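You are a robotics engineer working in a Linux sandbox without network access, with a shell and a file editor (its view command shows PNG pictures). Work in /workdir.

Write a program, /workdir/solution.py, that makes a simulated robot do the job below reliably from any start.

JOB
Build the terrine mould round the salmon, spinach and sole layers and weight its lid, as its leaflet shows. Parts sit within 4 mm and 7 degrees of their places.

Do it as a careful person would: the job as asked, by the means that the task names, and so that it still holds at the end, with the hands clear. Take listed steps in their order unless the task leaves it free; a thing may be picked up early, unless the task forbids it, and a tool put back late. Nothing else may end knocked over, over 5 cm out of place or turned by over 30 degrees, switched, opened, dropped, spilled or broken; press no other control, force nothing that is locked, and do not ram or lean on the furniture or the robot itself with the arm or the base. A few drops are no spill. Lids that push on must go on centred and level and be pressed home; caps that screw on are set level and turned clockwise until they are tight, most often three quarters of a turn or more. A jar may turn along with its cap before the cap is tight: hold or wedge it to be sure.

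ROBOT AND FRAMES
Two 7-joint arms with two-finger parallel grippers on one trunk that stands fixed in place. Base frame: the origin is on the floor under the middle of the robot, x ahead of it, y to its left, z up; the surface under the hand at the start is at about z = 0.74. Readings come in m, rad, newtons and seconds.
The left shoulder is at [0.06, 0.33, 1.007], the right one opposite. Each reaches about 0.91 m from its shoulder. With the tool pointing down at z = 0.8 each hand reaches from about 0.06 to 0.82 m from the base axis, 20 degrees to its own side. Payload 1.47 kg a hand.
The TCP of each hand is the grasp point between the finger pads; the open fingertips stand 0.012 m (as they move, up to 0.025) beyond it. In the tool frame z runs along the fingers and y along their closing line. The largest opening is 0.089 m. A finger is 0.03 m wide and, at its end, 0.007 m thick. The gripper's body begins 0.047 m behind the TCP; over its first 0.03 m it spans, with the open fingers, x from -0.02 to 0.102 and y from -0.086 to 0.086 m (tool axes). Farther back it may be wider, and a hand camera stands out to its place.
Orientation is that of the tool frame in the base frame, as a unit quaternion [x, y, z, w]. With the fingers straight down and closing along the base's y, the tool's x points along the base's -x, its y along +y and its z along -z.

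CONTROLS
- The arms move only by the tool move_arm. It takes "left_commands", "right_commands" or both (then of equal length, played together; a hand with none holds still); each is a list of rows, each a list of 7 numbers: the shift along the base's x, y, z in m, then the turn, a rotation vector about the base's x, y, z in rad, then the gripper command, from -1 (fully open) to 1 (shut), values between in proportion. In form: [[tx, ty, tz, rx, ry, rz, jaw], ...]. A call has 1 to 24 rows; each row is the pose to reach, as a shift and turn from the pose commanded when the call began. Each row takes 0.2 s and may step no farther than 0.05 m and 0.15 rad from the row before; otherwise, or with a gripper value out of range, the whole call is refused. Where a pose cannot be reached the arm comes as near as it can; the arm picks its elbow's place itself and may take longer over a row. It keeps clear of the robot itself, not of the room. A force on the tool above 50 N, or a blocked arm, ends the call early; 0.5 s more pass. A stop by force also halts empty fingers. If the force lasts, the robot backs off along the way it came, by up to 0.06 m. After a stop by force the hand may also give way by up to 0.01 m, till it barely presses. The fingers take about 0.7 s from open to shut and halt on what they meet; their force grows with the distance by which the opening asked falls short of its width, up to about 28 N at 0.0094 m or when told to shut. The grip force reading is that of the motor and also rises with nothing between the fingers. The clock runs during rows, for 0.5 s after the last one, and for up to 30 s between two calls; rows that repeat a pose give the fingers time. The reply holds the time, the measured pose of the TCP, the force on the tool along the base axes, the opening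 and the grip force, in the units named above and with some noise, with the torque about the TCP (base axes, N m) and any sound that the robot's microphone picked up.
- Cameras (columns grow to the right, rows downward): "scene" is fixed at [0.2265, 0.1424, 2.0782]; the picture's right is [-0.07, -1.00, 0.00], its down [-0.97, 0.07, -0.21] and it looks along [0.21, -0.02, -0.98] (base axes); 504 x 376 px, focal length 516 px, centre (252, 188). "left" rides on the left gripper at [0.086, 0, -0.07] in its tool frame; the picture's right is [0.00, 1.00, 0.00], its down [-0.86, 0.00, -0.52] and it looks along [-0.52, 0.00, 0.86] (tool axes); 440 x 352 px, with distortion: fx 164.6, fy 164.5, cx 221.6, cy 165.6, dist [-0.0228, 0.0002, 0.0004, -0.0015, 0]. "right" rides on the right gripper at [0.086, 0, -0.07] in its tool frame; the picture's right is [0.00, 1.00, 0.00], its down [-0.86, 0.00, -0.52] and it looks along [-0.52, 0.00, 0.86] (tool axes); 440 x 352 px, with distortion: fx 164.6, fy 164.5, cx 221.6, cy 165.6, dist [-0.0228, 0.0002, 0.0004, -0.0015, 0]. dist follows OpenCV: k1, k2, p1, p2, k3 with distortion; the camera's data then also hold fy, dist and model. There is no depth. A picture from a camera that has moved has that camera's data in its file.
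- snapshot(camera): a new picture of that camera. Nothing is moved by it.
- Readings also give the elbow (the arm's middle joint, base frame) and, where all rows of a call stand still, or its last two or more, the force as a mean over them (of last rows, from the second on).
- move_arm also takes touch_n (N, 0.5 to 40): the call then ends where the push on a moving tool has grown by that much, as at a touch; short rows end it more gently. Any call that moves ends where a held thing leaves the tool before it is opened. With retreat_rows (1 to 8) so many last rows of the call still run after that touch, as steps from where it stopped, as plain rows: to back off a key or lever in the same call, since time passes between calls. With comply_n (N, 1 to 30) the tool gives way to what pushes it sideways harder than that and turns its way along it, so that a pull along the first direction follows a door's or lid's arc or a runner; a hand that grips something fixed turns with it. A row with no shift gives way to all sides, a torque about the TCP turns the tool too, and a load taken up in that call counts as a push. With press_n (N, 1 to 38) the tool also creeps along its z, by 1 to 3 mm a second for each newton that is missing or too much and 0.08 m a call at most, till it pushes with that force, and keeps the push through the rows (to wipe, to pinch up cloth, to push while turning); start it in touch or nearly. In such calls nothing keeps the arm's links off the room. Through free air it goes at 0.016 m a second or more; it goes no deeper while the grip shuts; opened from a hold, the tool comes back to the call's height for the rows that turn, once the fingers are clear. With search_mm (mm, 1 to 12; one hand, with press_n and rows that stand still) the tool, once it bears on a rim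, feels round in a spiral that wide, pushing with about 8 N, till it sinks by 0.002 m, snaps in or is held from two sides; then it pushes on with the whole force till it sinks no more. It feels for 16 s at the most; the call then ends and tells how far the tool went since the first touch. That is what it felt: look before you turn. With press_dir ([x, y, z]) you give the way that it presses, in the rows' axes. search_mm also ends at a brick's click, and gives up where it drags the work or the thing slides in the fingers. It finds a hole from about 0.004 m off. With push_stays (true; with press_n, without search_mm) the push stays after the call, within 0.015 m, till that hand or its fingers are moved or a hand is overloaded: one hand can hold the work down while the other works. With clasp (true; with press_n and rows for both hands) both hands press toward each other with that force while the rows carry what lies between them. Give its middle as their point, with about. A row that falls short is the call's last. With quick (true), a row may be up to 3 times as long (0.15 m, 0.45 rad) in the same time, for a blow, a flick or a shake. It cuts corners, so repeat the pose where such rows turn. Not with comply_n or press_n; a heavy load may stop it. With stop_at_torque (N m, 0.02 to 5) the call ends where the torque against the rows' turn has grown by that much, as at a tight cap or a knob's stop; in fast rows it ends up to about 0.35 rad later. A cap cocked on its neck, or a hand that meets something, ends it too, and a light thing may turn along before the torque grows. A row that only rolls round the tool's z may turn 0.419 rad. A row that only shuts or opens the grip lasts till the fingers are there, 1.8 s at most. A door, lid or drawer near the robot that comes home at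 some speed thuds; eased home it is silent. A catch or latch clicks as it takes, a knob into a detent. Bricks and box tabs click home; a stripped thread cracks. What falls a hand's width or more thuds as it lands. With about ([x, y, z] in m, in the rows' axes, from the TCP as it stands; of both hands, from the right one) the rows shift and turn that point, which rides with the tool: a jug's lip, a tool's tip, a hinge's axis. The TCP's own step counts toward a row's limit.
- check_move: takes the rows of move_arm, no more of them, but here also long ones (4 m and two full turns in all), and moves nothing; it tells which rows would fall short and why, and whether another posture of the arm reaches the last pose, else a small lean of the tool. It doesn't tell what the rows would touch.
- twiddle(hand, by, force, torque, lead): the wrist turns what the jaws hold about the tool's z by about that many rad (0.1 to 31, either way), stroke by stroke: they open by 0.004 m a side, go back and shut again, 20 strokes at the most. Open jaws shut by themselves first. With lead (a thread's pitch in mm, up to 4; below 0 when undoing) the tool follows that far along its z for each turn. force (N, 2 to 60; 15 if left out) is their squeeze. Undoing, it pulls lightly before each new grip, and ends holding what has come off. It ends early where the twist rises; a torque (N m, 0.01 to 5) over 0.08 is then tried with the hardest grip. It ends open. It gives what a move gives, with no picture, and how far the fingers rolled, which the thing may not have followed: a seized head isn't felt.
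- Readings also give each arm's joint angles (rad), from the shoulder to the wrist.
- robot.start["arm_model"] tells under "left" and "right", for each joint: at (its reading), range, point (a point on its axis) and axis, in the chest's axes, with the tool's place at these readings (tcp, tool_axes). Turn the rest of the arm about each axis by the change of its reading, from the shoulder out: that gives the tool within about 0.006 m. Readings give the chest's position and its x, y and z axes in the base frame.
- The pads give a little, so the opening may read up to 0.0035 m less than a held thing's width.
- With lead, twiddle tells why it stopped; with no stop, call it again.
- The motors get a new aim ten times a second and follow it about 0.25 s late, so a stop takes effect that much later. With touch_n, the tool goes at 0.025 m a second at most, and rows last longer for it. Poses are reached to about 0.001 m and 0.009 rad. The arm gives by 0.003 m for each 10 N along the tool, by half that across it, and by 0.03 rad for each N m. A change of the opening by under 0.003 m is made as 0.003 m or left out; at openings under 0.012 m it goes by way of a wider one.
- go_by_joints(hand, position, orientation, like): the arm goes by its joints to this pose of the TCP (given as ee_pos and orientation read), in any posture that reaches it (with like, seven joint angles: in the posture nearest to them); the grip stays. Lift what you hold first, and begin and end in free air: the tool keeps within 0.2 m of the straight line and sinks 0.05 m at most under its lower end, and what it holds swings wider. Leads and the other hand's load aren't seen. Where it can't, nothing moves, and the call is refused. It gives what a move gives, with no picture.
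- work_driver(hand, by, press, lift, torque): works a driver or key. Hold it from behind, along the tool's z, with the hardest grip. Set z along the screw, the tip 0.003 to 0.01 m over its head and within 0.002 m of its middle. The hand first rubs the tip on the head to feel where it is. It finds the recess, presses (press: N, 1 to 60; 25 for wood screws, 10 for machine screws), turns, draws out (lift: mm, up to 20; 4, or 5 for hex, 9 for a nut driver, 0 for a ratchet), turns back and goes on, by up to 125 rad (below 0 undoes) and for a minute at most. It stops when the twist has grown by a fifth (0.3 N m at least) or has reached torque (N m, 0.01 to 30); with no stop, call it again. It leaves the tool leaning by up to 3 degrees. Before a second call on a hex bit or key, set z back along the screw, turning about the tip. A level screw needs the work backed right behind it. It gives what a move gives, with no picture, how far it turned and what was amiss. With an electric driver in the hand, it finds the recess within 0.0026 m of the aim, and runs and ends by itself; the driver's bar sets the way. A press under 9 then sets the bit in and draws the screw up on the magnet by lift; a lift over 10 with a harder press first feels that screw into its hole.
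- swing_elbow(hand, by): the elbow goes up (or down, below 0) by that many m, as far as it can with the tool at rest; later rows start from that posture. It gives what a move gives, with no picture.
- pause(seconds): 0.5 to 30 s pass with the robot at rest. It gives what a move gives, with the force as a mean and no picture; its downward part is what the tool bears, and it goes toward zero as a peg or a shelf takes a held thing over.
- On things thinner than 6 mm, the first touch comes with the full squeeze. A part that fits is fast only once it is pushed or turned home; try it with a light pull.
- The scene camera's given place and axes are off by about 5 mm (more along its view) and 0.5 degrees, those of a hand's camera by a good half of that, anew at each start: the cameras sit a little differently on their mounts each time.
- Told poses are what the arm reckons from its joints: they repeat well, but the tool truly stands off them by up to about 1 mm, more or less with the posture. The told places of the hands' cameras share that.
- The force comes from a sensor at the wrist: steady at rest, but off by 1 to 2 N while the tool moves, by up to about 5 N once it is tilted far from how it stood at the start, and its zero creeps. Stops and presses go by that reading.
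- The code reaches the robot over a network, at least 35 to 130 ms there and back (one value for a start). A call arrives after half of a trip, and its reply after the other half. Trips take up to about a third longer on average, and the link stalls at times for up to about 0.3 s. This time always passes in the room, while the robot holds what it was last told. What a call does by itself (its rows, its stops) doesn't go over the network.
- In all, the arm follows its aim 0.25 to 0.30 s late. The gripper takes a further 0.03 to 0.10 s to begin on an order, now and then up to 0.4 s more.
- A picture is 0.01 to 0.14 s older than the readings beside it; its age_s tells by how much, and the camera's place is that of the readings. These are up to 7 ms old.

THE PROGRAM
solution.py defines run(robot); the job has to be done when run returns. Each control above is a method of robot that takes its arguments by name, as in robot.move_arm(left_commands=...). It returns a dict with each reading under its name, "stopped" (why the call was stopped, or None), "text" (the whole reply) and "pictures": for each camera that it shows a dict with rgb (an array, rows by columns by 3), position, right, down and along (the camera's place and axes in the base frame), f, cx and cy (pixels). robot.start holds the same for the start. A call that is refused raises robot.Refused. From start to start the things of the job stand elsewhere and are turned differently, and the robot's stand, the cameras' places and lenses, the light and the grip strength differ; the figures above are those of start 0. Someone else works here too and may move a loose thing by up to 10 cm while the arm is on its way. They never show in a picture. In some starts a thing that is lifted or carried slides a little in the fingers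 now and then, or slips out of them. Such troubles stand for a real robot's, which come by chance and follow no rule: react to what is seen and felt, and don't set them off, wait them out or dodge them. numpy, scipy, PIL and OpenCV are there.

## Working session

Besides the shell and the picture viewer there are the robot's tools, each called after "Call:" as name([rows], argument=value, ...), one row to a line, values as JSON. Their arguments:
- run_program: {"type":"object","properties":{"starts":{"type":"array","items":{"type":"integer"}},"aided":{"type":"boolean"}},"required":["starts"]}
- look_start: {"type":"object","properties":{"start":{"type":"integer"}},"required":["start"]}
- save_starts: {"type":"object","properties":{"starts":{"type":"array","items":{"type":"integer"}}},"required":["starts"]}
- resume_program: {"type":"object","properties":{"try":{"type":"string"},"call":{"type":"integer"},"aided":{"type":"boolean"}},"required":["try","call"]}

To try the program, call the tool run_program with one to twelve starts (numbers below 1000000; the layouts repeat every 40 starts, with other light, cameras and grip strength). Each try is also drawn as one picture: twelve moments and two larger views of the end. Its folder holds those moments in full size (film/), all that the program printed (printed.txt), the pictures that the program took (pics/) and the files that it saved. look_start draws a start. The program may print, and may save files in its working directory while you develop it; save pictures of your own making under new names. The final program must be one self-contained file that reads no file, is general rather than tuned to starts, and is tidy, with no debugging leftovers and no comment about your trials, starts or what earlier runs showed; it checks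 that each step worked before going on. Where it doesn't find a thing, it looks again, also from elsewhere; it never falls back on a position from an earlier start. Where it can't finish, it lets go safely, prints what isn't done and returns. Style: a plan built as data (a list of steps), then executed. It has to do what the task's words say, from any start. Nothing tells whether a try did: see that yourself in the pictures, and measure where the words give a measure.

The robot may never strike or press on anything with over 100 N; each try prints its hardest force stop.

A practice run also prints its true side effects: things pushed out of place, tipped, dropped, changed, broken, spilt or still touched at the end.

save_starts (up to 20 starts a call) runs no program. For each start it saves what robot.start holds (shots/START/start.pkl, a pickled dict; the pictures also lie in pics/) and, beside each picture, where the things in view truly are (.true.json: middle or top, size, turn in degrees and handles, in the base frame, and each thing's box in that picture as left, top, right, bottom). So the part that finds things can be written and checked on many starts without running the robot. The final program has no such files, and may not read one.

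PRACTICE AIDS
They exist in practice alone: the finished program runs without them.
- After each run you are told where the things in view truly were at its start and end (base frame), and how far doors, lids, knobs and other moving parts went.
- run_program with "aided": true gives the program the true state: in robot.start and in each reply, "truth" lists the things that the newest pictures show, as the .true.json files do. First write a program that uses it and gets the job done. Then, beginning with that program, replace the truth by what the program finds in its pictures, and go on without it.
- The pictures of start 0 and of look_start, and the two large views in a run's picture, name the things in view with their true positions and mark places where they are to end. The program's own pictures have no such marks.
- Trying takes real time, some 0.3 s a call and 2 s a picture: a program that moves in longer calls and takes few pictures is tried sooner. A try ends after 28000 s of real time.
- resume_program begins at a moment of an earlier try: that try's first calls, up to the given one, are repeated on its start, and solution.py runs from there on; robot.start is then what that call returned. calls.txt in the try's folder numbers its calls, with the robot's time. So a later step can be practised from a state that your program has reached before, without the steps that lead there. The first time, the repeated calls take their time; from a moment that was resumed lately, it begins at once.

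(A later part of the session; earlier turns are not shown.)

```bash
cd /workdir && sed -i "s/^def fk/for m in (M['left'],M['right']): m['joints']=[dict(at=a,range=r,point=p,axis=x) for a,r,p,x in zip(m['at'],m['range'],m['point'],m['axis'])]\ndef fk/" ik.py && python3 ik.py
```

```text
dict_keys(['at', 'range', 'point', 'axis', 'slides', 'tcp', 'tool_axes', 'joints'])
[[-3.05433, 3.05433], [-2.02458, 2.05949], [-3.05433, 3.05433], [-0.05236, 3.15905], [-3.05433, 3.05433], [-1.65806, 3.10669], [-3.05433, 3.05433]] [[-3.05433, 3.05433], [-2.02458, 2.05949], [-3.05433, 3.05433], [-0.05236, 3.15905], [-3.05433, 3.05433], [-1.65806, 3.10669], [-3.05433, 3.05433]]
[[ -1.    -0.     0.   468.51]
 [ -0.     1.     0.   272.99]
 [ -0.     0.    -1.   985.13]
 [  0.     0.     0.     1.  ]]
left 0 cam [1. 0. 0.] [ 0.19  0.13  0.06  2.44  1.78  1.43 -1.01] elbow [ 148.  310. 1291.]
left 0 cam [1. 0. 0.] [ 0.21  0.13  0.04  2.44  1.78  1.43 -1.01] elbow [ 148.  309. 1291.]
left 0 cam [1. 0. 0.] [ 0.23  0.13  0.02  2.44  1.78  1.44 -1.01] elbow [ 147.  308. 1291.]
left 0 cam [1. 0. 0.] [-1.45 -1.62  1.65  2.57 -3.05  2.45 -0.01] elbow [ 76.  33. 989.]
left 0 cam [1. 0. 0.] [ 0.13  0.13  0.12  2.44  1.77  1.43 -1.02] elbow [ 148.  312. 1291.]
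left 0 cam [1. 0. 0.] [-0.38  0.78  0.63  2.17 -1.6  -1.13  1.85] elbow [ 291.  390. 1185.]
left 1 cam [0. 0. 1.] [ 0.21  0.13  0.04  2.44  1.78  1.43 -2.59] elbow [ 147.  309. 1291.]
left 1 cam [0. 0. 1.] [ 0.23  0.13  0.02  2.44  1.78  1.44 -2.58] elbow [ 147.  309. 1291.]
left 1 cam [0. 0. 1.] [-0.88  1.75  1.66  2.02  2.71 -0.47  1.93] elbow [285. 519. 961.]
left 1 cam [0. 0. 1.] [ 0.13  0.13  0.12  2.44  1.77  1.42 -2.59] elbow [ 148.  312. 1291.]
left 1 cam [0. 0. 1.] [ 1.96 -2.02 -1.73  2.47 -1.1   0.39 -0.83] elbow [207. 550. 871.]
left 1 cam [0. 0. 1.] [ 2.28 -1.5  -1.77  2.02 -2.73 -0.47  1.1 ] elbow [ 289.  520. 1018.]
left 2 cam [-1.  0.  0.] [ 1.99 -1.65 -1.67  2.57 -0.21  0.15 -3.05] elbow [227. 574. 979.]
left 2 cam [-1.  0.  0.] [0.18 0.13 0.07 2.44 1.78 1.43 2.13] elbow [ 148.  310. 1291.]
left 2 cam [-1.  0.  0.] [0.2  0.13 0.05 2.44 1.78 1.43 2.13] elbow [ 148.  310. 1291.]
left 2 cam [-1.  0.  0.] [ 1.96 -2.02 -1.73  2.47 -1.1   0.39 -2.41] elbow [207. 551. 873.]
left 2 cam [-1.  0.  0.] [ 2.28 -1.45 -1.82  2.03 -2.58 -0.49 -0.62] elbow [ 289.  518. 1030.]
left 3 cam [-0. -0. -1.] [ 2.39 -1.14 -2.08  2.13 -1.97 -0.71 -2.71] elbow [ 293.  486. 1106.]
left 3 cam [-0. -0. -1.] [0.19 0.13 0.05 2.44 1.78 1.43 0.56] elbow [ 148.  310. 1291.]
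left 3 cam [-0. -0. -1.] [0.21 0.13 0.03 2.44 1.78 1.44 0.56] elbow [ 148.  309. 1291.]
left 3 cam [-0. -0. -1.] [-0.4   0.79  0.65  2.17 -1.61 -1.12 -2.86] elbow [ 291.  393. 1183.]
left 3 cam [-0. -0. -1.] [-1.45 -1.62  1.65  2.57 -3.05  2.45  1.56] elbow [ 76.  33. 989.]
left 3 cam [-0. -0. -1.] [0.14 0.13 0.11 2.44 1.77 1.43 0.55] elbow [ 148.  312. 1291.]
right 0 cam [1. 0. 0.] [ 0.19  0.13  0.06  2.44  1.78  1.43 -1.02] elbow [ 148. -310. 1291.]
right 0 cam [1. 0. 0.] [ 0.21  0.13  0.04  2.44  1.78  1.43 -1.01] elbow [ 148. -309. 1291.]
right 0 cam [1. 0. 0.] [ 0.23  0.13  0.02  2.44  1.78  1.44 -1.01] elbow [ 147. -309. 1291.]
right 0 cam [1. 0. 0.] [-1.45 -1.62  1.65  2.57 -3.05  2.45 -0.01] elbow [ 75. -33. 989.]
right 0 cam [1. 0. 0.] [ 0.13  0.13  0.12  2.44  1.77  1.42 -1.02] elbow [ 148. -312. 1291.]
right 0 cam [1. 0. 0.] [-0.38  0.78  0.63  2.17 -1.6  -1.13  1.85] elbow [ 291. -390. 1185.]
right 1 cam [ 0.  0. -1.] [ 2.39 -1.14 -2.08  2.13 -1.97 -0.71 -2.71] elbow [ 294. -486. 1106.]
right 1 cam [ 0.  0. -1.] [0.19 0.13 0.05 2.44 1.78 1.43 0.56] elbow [ 148. -310. 1291.]
right 1 cam [ 0.  0. -1.] [0.21 0.13 0.03 2.44 1.78 1.43 0.56] elbow [ 147. -309. 1291.]
right 1 cam [ 0.  0. -1.] [-0.4   0.79  0.65  2.17 -1.61 -1.12 -2.86] elbow [ 291. -393. 1183.]
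right 1 cam [ 0.  0. -1.] [-1.45 -1.62  1.65  2.57 -3.05  2.45  1.56] elbow [ 75. -33. 989.]
right 1 cam [ 0.  0. -1.] [0.14 0.13 0.11 2.44 1.77 1.43 0.55] elbow [ 148. -312. 1291.]
right 2 cam [-1.  0. -0.] [ 2.   -1.65 -1.67  2.57 -0.21  0.15 -3.05] elbow [ 228. -574.  979.]
right 2 cam [-1.  0. -0.] [0.18 0.13 0.07 2.44 1.78 1.43 2.13] elbow [ 148. -311. 1291.]
right 2 cam [-1.  0. -0.] [0.2  0.13 0.05 2.44 1.78 1.43 2.13] elbow [ 148. -310. 1291.]
right 2 cam [-1.  0. -0.] [ 1.96 -2.02 -1.73  2.47 -1.1   0.39 -2.41] elbow [ 207. -551.  873.]
right 2 cam [-1.  0. -0.] [ 2.28 -1.45 -1.82  2.03 -2.58 -0.49 -0.62] elbow [ 290. -518. 1029.]
right 3 cam [-0. -0.  1.] [ 0.21  0.13  0.04  2.44  1.78  1.43 -2.59] elbow [ 148. -310. 1291.]
right 3 cam [-0. -0.  1.] [ 0.23  0.13  0.02  2.44  1.78  1.44 -2.58] elbow [ 147. -309. 1291.]
right 3 cam [-0. -0.  1.] [-0.88  1.75  1.67  2.02  2.7  -0.47  1.93] elbow [ 285. -519.  961.]
right 3 cam [-0. -0.  1.] [ 0.13  0.13  0.12  2.44  1.77  1.42 -2.59] elbow [ 148. -312. 1291.]
right 3 cam [-0. -0.  1.] [ 1.96 -2.02 -1.73  2.47 -1.11  0.39 -0.83] elbow [ 207. -550.  871.]
right 3 cam [-0. -0.  1.] [ 2.28 -1.5  -1.77  2.02 -2.73 -0.47  1.1 ] elbow [ 289. -520. 1018.]
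```

```bash
cd /workdir && wc -l src/*.py && cat src/a_geometry.py src/b_parts.py
```

```text
  165 src/a_geometry.py
   86 src/b_parts.py
  212 src/c_vision.py
  134 src/d_arm.py
   87 src/e_grips.py
  388 src/f_job.py
   34 src/z_dev.py
 1106 total
"""Builds the terrine mould as its leaflet shows. Lengths are in mm, angles in rad."""
import contextlib
import itertools
import math
from dataclasses import dataclass

import cv2
import numpy as np
from scipy.spatial.transform import Rotation

TABLE = 740.0   # height of the counter
HIGH = 945.0    # an empty hand travels at this height
WIDEST = 88.8   # opening of the fingers
DOWN = np.diag([-1.0, 1.0, -1.0, 1.0])


# ---------------------------------------------------------------- frames and shapes

def frame(shift=(0, 0, 0), turn=(0, 0, 0)):
    result = np.eye(4)
    result[:3, :3] = Rotation.from_rotvec(turn).as_matrix()
    result[:3, 3] = shift
    return result


def level(x=0.0, y=0.0, z=0.0, yaw=0.0):
    return frame((x, y, z), (0, 0, yaw))


def inverse(pose):
    return np.linalg.inv(pose)


def apply(pose, points):
    return points @ pose[:3, :3].T + pose[:3, 3]


def turn_of(matrix):
    return Rotation.from_matrix(matrix[:3, :3]).as_rotvec()


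def heading(pose):
    return math.atan2(pose[1, 0], pose[0, 0])


def raised(pose, height):
    return level(z=height) @ pose


def between(start, end, share):
    step = inverse(start) @ end
    return start @ frame(step[:3, 3] * share, turn_of(step) * share)


def wrapped(angle, period=2 * math.pi):
    return (angle + period / 2) % period - period / 2


def unit(vectors):
    return vectors / (np.linalg.norm(vectors, axis=-1, keepdims=True) + 1e-9)


def dot(a, b):
    return (a * b).sum(-1)


class Shape:
    """Convex solids (face normals, face offsets, corners) and points along their edges.

    An edge point is a place, the piece of edge it stands for, the normals of its two faces and its rounding.
    """

    def __init__(self, solids=(), places=np.zeros((0, 3)), ways=np.zeros((0, 3, 3)), roundings=np.zeros(0)):
        self.solids, self.places, self.ways, self.roundings = list(solids), places, ways, roundings

    def __add__(self, other):
        return Shape(self.solids + other.solids, np.concatenate([self.places, other.places]),
                     np.concatenate([self.ways, other.ways]), np.concatenate([self.roundings, other.roundings]))

    def at(self, pose):
        turn, shift = pose[:3, :3], pose[:3, 3]
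        solids = [(normals @ turn.T, offsets + normals @ turn.T @ shift, apply(pose, corners))
                  for normals, offsets, corners in self.solids]
        return Shape(solids, apply(pose, self.places), self.ways @ turn.T, self.roundings)

    def distance(self, points):
        result = np.full(len(points), 1e3)
        for normals, offsets, _ in self.solids:
            result = np.minimum(result, (points @ normals.T - offsets).max(1))
        return result

    def hides(self, points, eye, margin):
        hidden = np.zeros(len(points), bool)
        for normals, offsets, _ in self.solids:
            room = offsets + margin - points @ normals.T
            rate = (eye - points) @ normals.T + 1e-9
            enter = np.where(rate < 0, room / rate, 0).max(1)
            leave = np.where(rate > 0, room / rate, 1).min(1)
            hidden |= np.maximum(enter, 0) < leave
        return hidden

    def outline(self, eye, soft=False):
        """The edge points that face the eye: where they appear, and their pieces of edge. Soft adds rounded creases."""
        along, one, two = self.ways.transpose(1, 0, 2)
        facing_one, facing_two = dot(eye - self.places, one), dot(eye - self.places, two)
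        contour = facing_one * facing_two < 0
        crease = (facing_one > 0) & (facing_two > 0) & (dot(one, two) < 0.5) & (soft | (self.roundings < 1.5))
        keep = (contour | crease) & ~self.hides(self.places, eye, -0.05)
        bulge = unit(one * np.where(contour, abs(facing_two), 1)[:, None]
                     + two * np.where(contour, abs(facing_one), 1)[:, None])
        places = self.places + self.roundings[:, None] * (bulge - one - two)
        return places[keep], along[keep]


def prism(ring, foot, top, rounding):
    """An upright solid over a ring of corners given anticlockwise."""
    up = np.array([0.0, 0.0, 1.0])
    low, high = (np.c_[ring, np.full(len(ring), z)] for z in (foot, top))
    sides = unit(np.cross(np.roll(low, -1, 0) - low, up))
    places, ways, roundings = [], [], []
    for k in range(len(ring)):
        for start, end, one, two in ((low[k - 1], low[k], sides[k - 1], -up), (high[k - 1], high[k], sides[k - 1], up),
                                     (low[k], high[k], sides[k - 1], sides[k])):
            length = np.linalg.norm(end - start)
            count = max(round(length / 4), round(1.4 * math.sqrt(length))) if one @ sides[k] < 0.5 else round(length / 4 + 0.5)
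            places += [start + (end - start) * (i + 0.5) / count for i in range(count)]
            ways += [[(end - start) / max(count, 1), one, two]] * count
            roundings += [rounding if one @ two < 0.5 else 0.0] * count
    solid = np.vstack([sides, up, -up]), np.r_[dot(sides, low), top, -foot], np.vstack([low, high])
    return Shape([solid], np.array(places), np.array(ways), np.array(roundings))


def box(x, y, half_x, half_y, foot, top, rounding=0.4):
    return prism(np.array([(1, 1), (-1, 1), (-1, -1), (1, -1)]) * (half_x, half_y) + (x, y), foot, top, rounding)


def cylinder(x, y, radius, foot, top, sides=24):
    angles = np.arange(sides) * 2 * math.pi / sides
    ring = np.c_[np.cos(angles), np.sin(angles)] * radius / math.cos(math.pi / sides)
    return prism(ring + (x, y), foot, top, 0.4)


def union(shapes):
    return sum(shapes, Shape())


def pair(shape):
    return shape + shape.at(level(yaw=math.pi))


def fingertip(opening):
    """How far the fingertips stand beyond the TCP."""
    return math.sqrt(55 ** 2 - (opening / 2 - 8.93) ** 2) - 30.04


def fingers(opening):
    """The fingers in the tool frame."""
    half, tip = opening / 2, fingertip(opening)
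    return pair(box(0, half + 3.5, 15, 3.5, tip - 18, tip) + box(0, half + 6, 15, 6, tip - 42, tip - 18)
                + box(0, half + 13, 15, 9, tip - 56, tip - 40) + box(0, half + 21, 12, 13, -47, min(tip - 56, -46)))


CAMERA_MOUNT = frame((86.2, 0, -70), (0, -0.5435, 0)) @ level(yaw=math.pi / 2)
HAND_BODY = box(41, 0, 61, 86, -110, -47) + box(0, 0, 45, 55, -260, -77)


# ---------------------------------------------------------------- the parts and the plan

@dataclass(frozen=True, eq=False)
class Hold:
    """A way to take a part between the pads."""
    face: np.ndarray      # on the part: top and middle of the gripped faces, z up, y along the closing line
    width: float
    depth: float          # how far the fingertips reach down from there
    room: float = 20.0    # how much wider the fingers are as they come
    squeeze: float = 0.0  # the opening asked
    cost: float = 0.0
    short: float = 0.0    # how far over its seat the part has to be let go


@dataclass(frozen=True, eq=False)
class Kind:
    name: str
    shape: Shape          # the origin is the middle of its foot
    colour: tuple         # log of red/green, blue/green and brightness against the counter; then their spreads
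    holds: tuple = ()
    foot: float = TABLE   # height of what it stands on at first
    turns: int = 2        # in how many turns about its z it looks the same
    sketch: Shape = None  # the edges to search for, where they differ from the shape's
    held: Shape = None    # its shape in the fingers, where that differs


def layer(name, colour):
    holds = tuple(Hold(level(z=17), 48, depth, 13, 44.5, cost) for depth, cost in ((14.5, 0), (10.5, 2)))
    return Kind(name, box(0, 0, 68, 24, 0, 17, rounding=2.2), colour, holds, TABLE + 4,
                held=box(0, 0, 68, 23.3, 0, 17, rounding=2.2))


CREAM, STEEL = (0, -0.03, 0.2, 0.06, 0.07, 0.25), (0, 0, 0.2, 0.08, 0.1, 0.6)
ANY_COLOUR = (0, 0, 0, 1, 1, 2)
SALMON = layer("salmon layer", (0.36, -0.29, -0.15, 0.15, 0.13, 0.3))
SPINACH = layer("spinach layer", (-0.22, -0.37, -0.78, 0.12, 0.15, 0.35))
SOLE = layer("sole layer", CREAM)
BASE = Kind("base", box(0, 0, 105, 50, 0, 8) + box(0, 0, 68, 26.4, 8, 18) + pair(box(0, 36.5, 62, 4.5, 8, 18))
            + pair(box(96, 0, 4, 41, 8, 18)), CREAM)
LONG_WALL = Kind("long wall", box(0, 0, 91, 2, 0, 74) + pair(union(box(x, y, 1.5, 2, 0, 74) for x in (70.2, 78.8) for y in (-4, 4))),
                 STEEL, tuple(Hold(level(x, z=74), 4, depth, cost=abs(x) / 8 + cost, short=depth - 11)
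                              for x in (0, -25, 25, -45, 45) for depth, cost in ((17, 0), (11, 20))),
                 TABLE + 8, sketch=box(0, 0, 91, 2, 0, 74))
END_WALL = Kind("end wall", box(0, 0, 26, 2, 0, 74), STEEL,
                (Hold(level(z=74), 4, 23, short=12), Hold(level(z=74), 4, 11, cost=20)), TABLE + 8)
CLAMP = Kind("clamp", box(0, 0, 39, 6, 22.5, 34, rounding=1.2) + pair(box(35.5, 0, 3.5, 2, 0, 22.5)),
             (-0.27, 0.38, -0.45, 0.14, 0.17, 0.35),
             (Hold(level(z=34), 12, 21), Hold(level(z=34), 12, 14, cost=3),
              *(Hold(frame((0, 6 * side, 29), (-side * math.pi / 2, 0, 0)) @ level(yaw=math.pi / 2), 78, 9.5, 10.8) for side in (1, -1))))
LID = Kind("lid", box(0, 0, 66.5, 25, 0, 10) + box(0, 0, 4, 15, 10, 38) + pair(cylinder(37.5, 0, 4, 10, 30, 12)), CREAM,
           (Hold(level(z=38, yaw=math.pi / 2), 8, 24),))
WEIGHT = Kind("weight", cylinder(0, 0, 19, 0, 30), (0, 0.03, -1.1, 0.08, 0.08, 0.4),
              tuple(Hold(level(z=30, yaw=k * math.pi / 8), 38, depth, 16, cost=cost)
                    for k in range(8) for depth, cost in ((23, 0), (16, 3))), turns=16)
RACK_SLOTS = ((LONG_WALL, level(0, 24, 8)), (LONG_WALL, level(0, 72, 8)), (END_WALL, level(45, -24, 8)), (END_WALL, level(-45, -24, 8)))
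RACK = Kind("rack", box(0, 0, 100, 95, 0, 8) + box(0, -72, 88, 9, 8, 20), (0.18, -0.27, -0.5, 0.07, 0.09, 0.3), turns=1,
            sketch=box(0, 0, 100, 95, 0, 8) + union((kind.sketch or kind.shape).at(slot) for kind, slot in RACK_SLOTS))
TRAY = Kind("tray", box(0, 0, 90, 125, 0, 4) + pair(box(88, 0, 2, 125, 4, 9) + box(0, 123, 86, 2, 4, 9)),
            (-0.15, 0.25, -0.9, 0.15, 0.2, 0.4), sketch=box(0, 0, 90, 125, 0, 9))


@dataclass(frozen=True, eq=False)
class Step:
    kind: Kind
    places: tuple                  # on the base
    entries: tuple = ()            # heights over its place at which the part meets a narrow opening
    guides: Kind = None            # the parts that form that opening
    tolerance: tuple = (2.5, 2.5, 2.0, 0.05)   # along its x, y and z, and its turn
    sidle: tuple = (level(),)      # offsets from its place: the first for the way down, the others before the last entry


SQUARE = math.pi / 2
LAYERS = (SALMON, SPINACH, SOLE)
# A long wall comes down clear of the layers; then its rib hooks round their ends and draws them into line.
HOOK = (level(3, 2.5), level(3, 0.2, yaw=-0.031), level(-0.5, 0.2, yaw=-0.031))
PLAN = [
    Step(SALMON, (level(z=18),), tolerance=(1.5, 1.2, 2.5, 0.02)),
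    Step(SPINACH, (level(z=35),), tolerance=(1.5, 1.2, 2.5, 0.02)),
    Step(SOLE, (level(z=52),), tolerance=(1.5, 1.2, 2.5, 0.02)),
    Step(LONG_WALL, (level(0, 29.1, 8), level(0, -29.1, 8, math.pi)), entries=(61, 10), tolerance=(2, 2, 2, 0.028), sidle=HOOK),
    Step(END_WALL, (level(74.5, 0, 8, SQUARE), level(-74.5, 0, 8, SQUARE)), entries=(74,), guides=LONG_WALL),
    Step(CLAMP, (level(74.5, 0, 60, SQUARE), level(-74.5, 0, 60, SQUARE)), entries=(22,), guides=LONG_WALL),
    Step(LID, (level(z=69),), entries=(25, 13), guides=LONG_WALL),
    Step(WEIGHT, (level(37.5, 0, 79), level(-37.5, 0, 79)), entries=(20,), guides=LID),
]
```

```bash
cd /workdir && cat src/c_vision.py src/d_arm.py
```

```text
# ---------------------------------------------------------------- seeing

def camera_pose(picture):
    pose = np.eye(4)
    axes = np.array([picture["right"], picture["down"], picture["along"]]).T
    pose[:3, :3] = Rotation.from_matrix(axes).as_matrix()
    pose[:3, 3] = np.array(picture["position"]) * 1000
    return pose


def sample(image, pixels):
    pixels = pixels.astype(np.float32)
    return cv2.remap(image, pixels[..., 0], pixels[..., 1], cv2.INTER_LINEAR)


class View:
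    """A picture from a hand's camera."""

    def __init__(self, picture, arm):
        self.lens, self.arm = picture, arm
        self.tool = camera_pose(picture) @ inverse(CAMERA_MOUNT)
        self.image = picture["rgb"].astype(np.float32)
        smooth = cv2.GaussianBlur(self.image, (0, 0), 0.5)
        self.slopes = [cv2.Scharr(smooth, -1, 1 - axis, axis, scale=1 / 32) for axis in (0, 1)]
        self.clear = np.zeros(self.image.shape[:2], np.uint8)
        self.clear[3:284, 3:-3] = 1
        for _, _, corners in fingers(arm.opening).solids:
            hull = cv2.convexHull(self.project(apply(self.tool, corners)).round().astype(np.int32))
            cv2.fillConvexPoly(self.clear, hull, 0)
        self.clear = cv2.erode(self.clear, np.ones((3, 3), np.uint8))

    @property
    def camera(self):
        return self.tool @ self.arm.mount

    def project(self, points):
        x, y, depth = np.moveaxis(apply(inverse(self.camera), points), -1, 0)
        x, y = x / np.maximum(depth, 1e-3), y / np.maximum(depth, 1e-3)
        k1, k2, p1, p2, k3 = self.lens["dist"]
        square = np.minimum(x * x + y * y, 5.0)
        scale = 1 + square * (k1 + square * (k2 + square * k3))
        u = self.lens["f"] * (x * scale + 2 * p1 * x * y + p2 * (square + 2 * x * x)) + self.lens["cx"] - 0.5
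        v = self.lens["fy"] * (y * scale + p1 * (square + 2 * y * y) + 2 * p2 * x * y) + self.lens["cy"] - 0.5
        return np.where((square < 5.0)[..., None], np.stack([u, v], -1), -100.0)

    def shows(self, pixels):
        column, row = np.moveaxis(pixels.round().astype(int), -1, 0)
        return self.clear[np.clip(row, 0, self.clear.shape[0] - 1), np.clip(column, 0, self.clear.shape[1] - 1)] > 0

    def likeness(self, colour):
        """Per pixel, how near it comes to a colour that is given against that of the counter."""
        logs = np.log(self.image + 12)
        tints = np.dstack([logs[..., 0] - logs[..., 1], logs[..., 2] - logs[..., 1], logs.mean(2)])
        seen = tints[self.clear > 0]
        counter = np.median(seen[seen[:, 2] > np.median(seen[:, 2])], axis=0)
        misses = (tints - counter - colour[:3]) / colour[3:]
        return np.exp(-0.5 * dot(misses, misses)).astype(np.float32)

    def profiles(self, shape, others, offsets, soft=False):
        """For each edge point in sight: its place, its weight, the pixels it crosses per mm, and the contrast across it."""
        eye = self.camera[:3, 3]
        places, pieces = shape.outline(eye, soft)
        pixels = self.project(places)
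        tangent = self.project(places + pieces / 2) - self.project(places - pieces / 2)
        length = np.linalg.norm(tangent, axis=1)
        keep = self.shows(pixels) & (length > 0.3) & ~others.hides(places, eye, 0.3)
        places, pixels, tangent, weights = places[keep], pixels[keep], unit(tangent[keep]), np.minimum(length[keep] / 2, 1)
        if not len(places):
            return places, weights, places, np.zeros((0, len(offsets)))
        normal = tangent[:, ::-1] * (-1, 1)
        rates = np.stack([dot(self.project(places + step) - pixels, normal) * 10 for step in np.eye(3) / 10], 1)
        line = pixels[:, None] + normal[:, None] * offsets[:, None]
        dx, dy = (sum(sample(slope, line + k * tangent[:, None]) for k in (-0.8, 0, 0.8)) / 3 for slope in self.slopes)
        across, beside = (np.linalg.norm(dx * way[:, :1, None] + dy * way[:, 1:, None], axis=2) for way in (normal, tangent))
        return places, weights, rates, np.maximum(across - 0.5 * beside, 0) * self.shows(line)


def leverage(places, rates, pivot):
    """Pixels crossed per shift along, and turn about, the axes of the pivot."""
    return np.hstack([rates @ pivot[:3, :3], np.cross(places - pivot[:3, 3], rates) @ pivot[:3, :3]])


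def sweep(lever, weights, contrast, offsets, now, reach):
    """The step, in spreads, that lays most edge points on edges of the picture."""
    telling = weights * np.sqrt(dot(lever @ np.linalg.inv(lever.T @ lever + 30 * np.eye(len(now))), lever))
    worth = contrast / (contrast + 5) * (telling / telling.mean())[:, None]
    rows = np.arange(len(lever))

    def best(steps):
        columns = np.clip(((steps @ lever.T - offsets[0]) / (offsets[1] - offsets[0])).round(), 0, len(offsets) - 1)
        return steps[np.argmax(worth[rows, columns.astype(int)].mean(1) - 0.004 * dot(now + steps, now + steps))]

    step = best(np.random.default_rng(0).normal(size=(2500, lever.shape[1])) * reach * np.linspace(0, 1, 2500)[:, None] ** 0.4)
    for way in list(np.linalg.eigh(lever.T @ lever)[1].T[::-1]) * 2:
        step = best(step + np.sinh(np.linspace(-3, 3, 101))[:, None] * reach / 5 * way)
    return step


def refine(lever, weights, contrast, offsets, now, radius):
    """A robust least-squares step, in spreads, toward the nearest edges; and the share of points that lie on one."""
    left, middle, right = contrast[:, :-2], contrast[:, 1:-1], contrast[:, 2:]
    peaks = np.where((middle > left) & (middle >= right), middle * np.exp(-2 * (offsets[1:-1] / radius) ** 2), 0)
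    rows, columns = np.arange(len(lever)), peaks.argmax(1)
    left, middle, right = left[rows, columns], middle[rows, columns], right[rows, columns]
    miss = offsets[columns + 1] + (offsets[1] - offsets[0]) / 2 * (left - right) / np.minimum(left + right - 2 * middle, -1e-6)
    trust = np.clip((middle - 2) / 8, 0, 1) * (peaks.max(1) > 0.1)
    step = np.zeros(lever.shape[1])
    for _ in range(6):
        pull = weights * trust / (1 + ((miss - lever @ step) / (0.3 * radius)) ** 2) ** 2
        step = np.linalg.solve(lever.T @ (lever * pull[:, None]) + np.eye(len(step)), lever.T @ (pull * miss) - now)
    return step, np.average((trust > 0.1) & (abs(miss - lever @ step) < 0.8), weights=weights)


def fit(shape, pose, views, others, spread, pivot=None, mount_spread=None):
    """Lays the shape's edges on those of the pictures. Returns its pose and the share of edge points seen.

    The spread tells how far the pose may be off along and about the pivot's axes.
    With mount_spread, the place of the camera on its hand is corrected too.
    """
    pivot = level(*pose[:3, 3], heading(pose)) if pivot is None else pivot
    spreads = np.r_[spread, () if mount_spread is None else mount_spread]
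    now, found, share = np.zeros(len(spreads)), pose, 0.0
    for reach, radius in ((1.0, 30), (0.4, 12), (0, 3), (0, 2), (0, 2)):
        offsets = np.arange(-radius - 1, radius + 1.1, 0.5)
        parts = []
        for view in views:
            places, weights, rates, contrast = view.profiles(shape.at(found), others, offsets, soft=reach > 0)
            lever = np.hstack([leverage(places, rates, pivot), -leverage(places, rates, view.camera)])
            parts.append((lever[:, :len(spreads)] * spreads, weights, contrast))
        edges = [np.concatenate(values) for values in zip(*parts)]
        if len(edges[0]) < 12:
            return pose, 0.0
        if reach:
            step = sweep(*edges, offsets, now, reach)
        else:
            step, share = refine(*edges, offsets, now, radius)
        now += step
        found = pivot @ frame(*(now * spreads)[:6].reshape(2, 3)) @ inverse(pivot) @ pose
        if mount_spread is not None:
            views[0].arm.mount = views[0].arm.mount @ frame(*(step * spreads)[6:].reshape(2, 3))
    return found, share


def slide_scores(shape, pose, view, others, drops):
    """How well the picture shows the shape lower than the pose by each of these lengths."""
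    scores = []
    for drop in drops:
        _, weights, rates, contrast = view.profiles(shape.at(raised(pose, -drop)), others, np.array([-0.4, 0, 0.4, -1.6, 1.6]))
        peak = np.maximum(contrast[:, :3].max(1) - contrast[:, 3:].mean(1), 0)
        telling = weights * np.minimum(abs(rates[:, 2]), 0.5) ** 2
        scores.append((telling * peak / (peak + 4)).sum() / (telling.sum() + 0.5))
    return np.array(scores)


def plan_maps(views, likenesses, ground):
    """The pictures laid on a level grid: edge direction (cosine and sine of twice its angle) and likeness of colour."""
    total, weights = 0.0, 0.02
    for view, likeness in zip(views, likenesses):
        pixels = view.project(ground)
        flat = cv2.GaussianBlur(np.log(sample(view.image, pixels) + 30), (0, 0), 0.6)
        dx, dy = (cv2.Scharr(flat, -1, axis, 1 - axis, scale=1 / 32) for axis in (0, 1))
        power = dot(dx, dx) + dot(dy, dy) + 0.025 ** 2
        maps = np.dstack([(dot(dx, dx) - dot(dy, dy)) / power, 2 * dot(dx, dy) / power, sample(likeness, pixels)])
        rays = view.camera[:3, 3] - ground
        weight = cv2.erode(view.shows(pixels).astype(np.uint8), np.ones((3, 3))) * (rays[..., 2] ** 2 / dot(rays, rays)) ** 2
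        total, weights = total + maps * weight[..., None], weights + weight[..., None]
    maps = cv2.GaussianBlur((total / weights).astype(np.float32), (0, 0), 0.7)
    maps[..., :2] -= 0.7 * cv2.GaussianBlur(maps, (0, 0), 5)[..., :2]
    return maps.transpose(2, 0, 1).copy()


def search(kind, rest, views, area, taken):
    """Yields (score, pose), best first, where the area (x from, x to, y from, y to) looks like the thing from above."""
    shape = (kind.sketch or kind.shape).at(rest)
    upper = shape.ways[:, 1:, 2].max(1) > 0.7
    tops = Shape(shape.solids, shape.places[upper], shape.ways[upper], shape.roundings[upper])
    places, along = tops.outline(np.array([0, 0, 1e5]))
    places, along = (values[::len(places) // 60 or 1] for values in (places, unit(along)))
    cell, span = 2.0, np.linalg.norm(places[:, :2], axis=1).max()
    border, inset = math.ceil(span / cell), 0.85 if span > 120 else 0.6
    xs, ys = (np.arange(area[k] - border * cell, area[k + 1] + border * cell, cell) for k in (0, 2))
    grid = np.stack(np.meshgrid(xs, ys, indexing="ij"), -1)
    likenesses = [view.likeness(kind.colour) for view in views]
    heights, crosswise = (places[:, 2] / 4).round(), (abs(along[:, 1]) > 0.7).astype(int)
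    maps = {z: plan_maps(views, likenesses, np.dstack([grid, np.full(grid.shape[:2], places[heights == z, 2].mean())]))
            for z in set(heights)}
    spots = grid[border:-border, border:-border]
    best, best_yaw = np.zeros((2, *spots.shape[:2]))

    def shifted(layer, place):
        i, j = (border + round(value / cell) for value in place[:2])
        return layer[i:i + len(spots), j:j + spots.shape[1]]

    for yaw in np.arange(0, 2 * math.pi / (kind.turns if rest[2, 2] > 0.9 else 1), 5 / span):
        edges, colour = np.zeros((2, *best.shape), np.float32), np.zeros(best.shape, np.float32)
        for place, way, z, group in zip(apply(level(yaw=yaw), places), along, heights, crosswise):
            twice = 2 * (math.atan2(way[1], way[0]) + yaw)
            edges[group] -= math.cos(twice) * shifted(maps[z][0], place) + math.sin(twice) * shifted(maps[z][1], place)
            colour += shifted(maps[z][2], place * inset)
        weaker = (edges / np.bincount(crosswise)[:, None, None].astype(np.float32)).min(0)
        score = (edges.sum(0) / len(places) + weaker) / 2 * np.sqrt(colour / len(places))
        best_yaw[score > best] = yaw
        best = np.maximum(best, score)
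    spots, best, best_yaw = spots.reshape(-1, 2), best.ravel(), best_yaw.ravel()
    for z in np.linspace(shape.places[:, 2].min() + 3, shape.places[:, 2].max() - 3, 3):
        best[taken.distance(np.c_[spots, np.full(len(spots), z)]) < 2] = 0
    while best.max() > 0:
        k = best.argmax()
        yield best[k], level(*spots[k], 0, best_yaw[k]) @ rest
        best[np.linalg.norm(spots - spots[k], axis=1) < 25] = 0


# ---------------------------------------------------------------- the arms

class Trouble(Exception):
    """A step went wrong in a way that another attempt may mend."""


class Defeat(Exception):
    """The job cannot be finished."""


class Arm:
    def __init__(self, robot, name):
        self.robot, self.name, self.side = robot, name, 1 if name == "left" else -1
        self.shoulder = np.array(robot.start["chest position"]) * 1000 + (60, 330 * self.side, 0)
        self.mount = CAMERA_MOUNT
        self.bias = np.zeros(3)   # what the readings lack against the camera's data
        self.asked = WIDEST
        self.read(robot.start)
        self.aimed = self.pose    # the pose commanded, which the rows of a call count from

    def read(self, reply):
        self.pose = frame(np.array(reply[self.name + "_ee_pos"]) * 1000 + self.bias,
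                          Rotation.from_quat(reply[self.name + "_orientation"]).as_rotvec())
        self.opening = reply[self.name + "_grip_width"] * 1000
        self.squeeze = reply[self.name + "_gripper_force"]
        self.force = np.array(reply[self.name + "_contact_force"])  # DEV
        self.reply = reply  # DEV

    def look(self):
        view = View(self.robot.snapshot(camera=self.name)["pictures"][self.name], self)
        LOG('  off', view.tool[:3, 3] - self.aimed[:3, 3], (turn_of(view.tool @ inverse(self.aimed)) * 1e3).round().astype(int))  # DEV
        self.bias = self.bias + (view.tool[:3, 3] - self.pose[:3, 3]) / 2
        self.pose, self.aimed = view.tool, between(self.aimed, view.tool, 0.75)
        return view

    def wrist(self, pose):
        return pose[:3, 3] - 246.8 * pose[:3, 2] - self.shoulder

    def slack(self, pose):
        """How much farther the arm could stretch."""
        wrist, axis = self.wrist(pose), pose[:3, 2]
        return 649 - np.linalg.norm(wrist - 76 * unit(wrist - axis * (wrist @ axis)))

    def bearing(self, pose):
        x, y, _ = self.wrist(pose)
        return math.atan2(y, x)

    def roll(self, pose):
        """The last joint's angle, counted from the camera facing the shoulder; it cannot pass through zero."""
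        return self.side * (math.atan2(-pose[0, 1], pose[1, 1]) - self.bearing(pose)) % (2 * math.pi)

    def within_reach(self, pose):
        while self.slack(pose) < 1.5:
            pose = level(*-unit(self.wrist(pose)[:2])) @ pose
        return pose

    def over(self, x, y, z, roll, lean=0.0):
        """A pose that points down, with the fingers leaning away from the shoulder by so much."""
        bearing = math.atan2(y - self.shoulder[1], x - self.shoulder[0])
        return self.within_reach(level(x, y, z, bearing) @ frame(turn=(0, -lean, 0)) @ level(yaw=self.side * roll) @ DOWN)

    def across(self, pose, height):
        """A pose that has the camera over the middle of a long thing, with its ends to the left and right."""
        poses = [level(*pose[:2, 3], height, heading(pose) + turn) @ DOWN @ level(-75) for turn in (SQUARE, -SQUARE)]
        return self.within_reach(min(poses, key=lambda pose: (not 0.4 < self.roll(pose) < 5.9, -self.slack(pose))))

    def play(self, poses, touch=None):
        """Goes through the poses. Returns whether a touch ended the move."""
        for first in range(0, len(poses), 20):
            start, goals = self.aimed, poses[first:first + 20]
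            rows = [[*(goal[:3, 3] - start[:3, 3]) / 1000, *turn_of(goal @ inverse(start)), 1 - 2 * self.asked / WIDEST] for goal in goals]
            options = {self.name + "_commands": np.array(rows).tolist()} | ({"touch_n": touch} if touch else {})
            reply = self.robot.move_arm(**options)
            self.read(reply)
            LOG('  move', self.name[0], len(rows), goals[-1][:3, 3], 'err', self.pose[:3, 3] - goals[-1][:3, 3], (turn_of(self.pose @ inverse(goals[-1])) * 1e3).round().astype(int), 'F', self.force, 'w %.1f/%.1f' % (self.opening, self.squeeze), 't', reply['clock'], (reply['stopped'] or '')[:90].replace('the force on the tool changed by as much as was asked', 'TOUCH'), *re.findall('(?i)sound.*|heard.*|.*short.*', reply['text']))  # DEV
            touched = "as much as was asked" in (reply["stopped"] or "")
            self.aimed = goals[-1]
            if touched:
                way = goals[-1][:3, 3] - start[:3, 3]
                self.aimed = between(start, goals[-1], (self.pose[:3, 3] - start[:3, 3]) @ way / (way @ way + 1e-6))
            elif reply["stopped"] or np.linalg.norm((self.pose - self.aimed) * (100, 100, 100, 1)) > 4:
                self.aimed = self.pose
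            if reply["stopped"] and not touched:
                raise Trouble(f"the {self.name} arm was stopped: {reply['stopped']}")
            if touched:
                return True
        return False

    def move(self, goal, stride=35.0, touch=None):
        """Goes straight to the goal, turning the way that the last joint allows."""
        start = self.aimed
        swing = self.side * (self.roll(goal) - self.roll(start)) + self.bearing(goal) - self.bearing(start)
        lean = turn_of(level(yaw=-swing) @ goal @ inverse(start))
        shift = goal[:3, 3] - start[:3, 3]
        count = math.ceil(max(np.linalg.norm(shift) / stride, (abs(swing) + np.linalg.norm(lean)) / 0.12, 1))
        poses = []
        for share in np.arange(1, count + 1) / count:
            pose = level(yaw=swing * share) @ frame(turn=lean * share) @ start
            pose[:3, 3] = start[:3, 3] + shift * share
            poses.append(self.within_reach(pose))
        return self.play(poses + poses[-1:], touch)

    def lift(self, height, stride):
        self.move(raised(self.aimed, height), stride)

    def rise(self, height, stride=25.0):
        if self.pose[2, 3] < height - 2:
            self.lift(height - self.pose[2, 3], stride)

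    def travel(self, goal):
        """Takes the empty hand over everything to the goal, and the arm into its usual posture."""
        self.rise(HIGH)
        above = self.within_reach(raised(goal, max(HIGH - goal[2, 3], 0)))
        like = [-self.side * self.bearing(above), 0.2, 0, 1.9, 0, 1.2, self.roll(above) - math.pi]
        try:
            self.read(self.robot.go_by_joints(hand=self.name, position=(above[:3, 3] / 1000).tolist(),
                                              orientation=Rotation.from_matrix(above[:3, :3]).as_quat().tolist(), like=like))
            self.aimed = self.pose
            LOG('  joints', self.name[0], above[:3, 3], 'err', self.pose[:3, 3] - above[:3, 3], 'q', np.array(self.reply[self.name + '_joint angles']), 't', self.reply['clock'], self.reply['stopped'] or '')  # DEV
        except self.robot.Refused as refusal:
            LOG('  REFUSED', refusal)  # DEV
            self.move(above)
        if goal[2, 3] < HIGH:
            self.move(goal)

    def set_opening(self, opening):
        self.asked = min(opening, WIDEST)
        self.play([self.aimed] * 2)

    def park(self):
        if np.linalg.norm(self.pose[:3, 3] - (360, 460 * self.side, 1000)) > 20:
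            self.travel(self.over(360, 460 * self.side, 1000, 0.6))
```

```bash
cd /workdir && cat src/e_grips.py src/z_dev.py build.py
```

```text
# ---------------------------------------------------------------- choosing a grip

@dataclass(eq=False)
class Thing:
    kind: Kind
    pose: np.ndarray
    place: np.ndarray = None   # where it belongs on the base, once it is there
    handled: bool = False

    @property
    def shape(self):
        return self.kind.shape.at(self.pose)


@dataclass(eq=False)
class Grip:
    cost: float
    arm: Arm
    hold: Hold
    tool: np.ndarray    # the tool's pose on the part
    flip: np.ndarray    # the part's turn on its place
    origin: np.ndarray = None   # the tool's pose where it took hold, while it holds on


def hand(opening):
    """The whole gripper with its camera and the wrist, in the tool frame."""
    return fingers(opening) + HAND_BODY


def tool_on(hold, flipped, tilt):
    """The tool's pose on the part, leaning about the closing line, with the pads' bearing centred on the faces."""
    turn = level(yaw=math.pi * flipped) @ frame(turn=(0, tilt, 0)) @ DOWN
    pad = np.array(list(itertools.product(np.linspace(-15, 15, 31), [0], fingertip(hold.width) - np.arange(30))))
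    pad = apply(turn, pad)
    height = -hold.depth - pad[:, 2].min()
    return hold.face @ level(-pad[pad[:, 2] + height < 0, 0].mean(), 0, height) @ turn


def reach_cost(arm, pose, lift):
    slack = min(arm.slack(pose), arm.slack(raised(pose, lift)))
    if slack < 3 or not 0.35 < arm.roll(pose) < 2 * math.pi - 0.35 or pose[2, 2] > -0.55:
        return math.inf
    return max(25 - slack, 0) / 8 + 4 * math.acos(-max(pose[2, 2], -1)) ** 1.5


def crowding_cost(gripper, pose, things):
    """Grows as the gripper nears the counter, the things on it, or the leaflet that leans behind them."""
    gripper = gripper.at(pose)
    corners = np.vstack([solid[2] for solid in gripper.solids])
    near = union(thing.shape for thing in things if np.linalg.norm(thing.pose[:2, 3] - pose[:2, 3]) < 300)
    gaps = [min(part.distance(near.places).min(initial=1e3), near.distance(np.vstack([solid[2] for solid in part.solids])).min())
            for part in (Shape(gripper.solids[:-2]), Shape(gripper.solids[-2:]))]
    if gaps[0] < 0.8 or gaps[1] < 3 or corners[:, 2].min() < TABLE + 1:
        return math.inf
    back = max([pose[0, 3]] + [thing.pose[0, 3] for thing in things if abs(thing.pose[1, 3] - pose[1, 3]) < 150])
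    beyond = (corners[:, 0] - 0.7 * (corners[:, 2] - TABLE)).max() - back
    return max(5 - gaps[0], 0) / 3 + max(15 - gaps[1], 0) / 4 + max(beyond - 20, 0) / 5


def choose_grip(arms, thing, seat, lift, others):
    """The best way to take the thing as it lies and to bring it down on the seat from that height; or None."""
    options = []
    for hold, flipped, tilt in itertools.product(thing.kind.holds, (0, 1), np.radians(np.arange(-55, 56, 5))):
        if (thing.pose @ hold.face)[2, 2] < 0.9:
            continue
        tool = tool_on(hold, flipped, tilt)
        for arm in arms:
            cost = hold.cost + reach_cost(arm, thing.pose @ tool, 50)
            for k in range(thing.kind.turns if cost < math.inf else 0):
                flip = level(yaw=2 * math.pi * k / thing.kind.turns)
                options.append(Grip(cost + reach_cost(arm, seat @ flip @ tool, lift), arm, hold, tool, flip))
    best, known, grippers = None, {}, {}
    for grip in sorted(options, key=lambda option: option.cost):
        if grip.cost >= (best.cost if best else math.inf):
            break
        for pose, opening in ((thing.pose, grip.hold.width + grip.hold.room), (raised(seat @ grip.flip, grip.hold.short), grip.hold.width + 12)):
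            key = (pose @ grip.tool).round(2).tobytes()
            if key not in known:
                gripper = grippers.get(opening) or grippers.setdefault(opening, hand(min(opening, WIDEST)))
                itself = gripper.at(grip.tool).distance(thing.kind.shape.places).min()
                known[key] = crowding_cost(gripper, pose @ grip.tool, others) if itself > 3 else math.inf
            grip.cost += known[key]
        if grip.cost < (best.cost if best else math.inf):
            best = grip
    return best



# ---- development only
import re, pickle as _pickle, traceback as _tb, time as _time
np.set_printoptions(precision=1, suppress=True, linewidth=250)
_log = None
def LOG(*a):
    global _log
    if _log is None: _log = open('log.txt', 'w')
    print(*a, file=_log, flush=True)
_views, _fits = [], []
_fit = fit
def fit(shape, pose, views, others, spread, pivot=None, mount_spread=None):
    before = [(v.arm.mount.copy(), None) for v in views]
    r = _fit(shape, pose, views, others, spread, pivot, mount_spread)
    import sys
    _fits.append(dict(who=sys._getframe(1).f_code.co_name, shape=(shape.solids, shape.places.astype('f4'), shape.ways.astype('f4'), shape.roundings.astype('f4')), pose=pose, views=[v.id for v in views], arms=before, others=others.solids, spread=spread, pivot=pivot, mount_spread=mount_spread, result=r))
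    return r
_look = Arm.look
def _look2(self):
    v = _look(self); v.id = len(_views)
    _views.append(dict(picture=v.lens, name=self.name, opening=self.opening, mount=self.mount))
    LOG('  look', v.id, 'fit#', len(_fits))
    return v
Arm.look = _look2
_run = run
def run(robot):
    t0 = _time.process_time()
    try:
        _run(robot)
    except Exception:
        LOG(_tb.format_exc()); print(_tb.format_exc()[-600:])
    LOG('cpu', round(_time.process_time() - t0))
    _pickle.dump((_views, _fits), open('rec.pkl', 'wb'))
import glob,sys
final=len(sys.argv)>1
s=''.join(open(f).read() for f in sorted(glob.glob('/workdir/src/[a-y]_*.py')))
if final: s=''.join(l for l in s.splitlines(True) if not l.rstrip().endswith('# DEV'))
else: s+=open('/workdir/src/z_dev.py').read()
compile(s,'solution.py','exec')
open('/workdir/solution.py','w').write(s); print(len(s.splitlines()),'lines')
```

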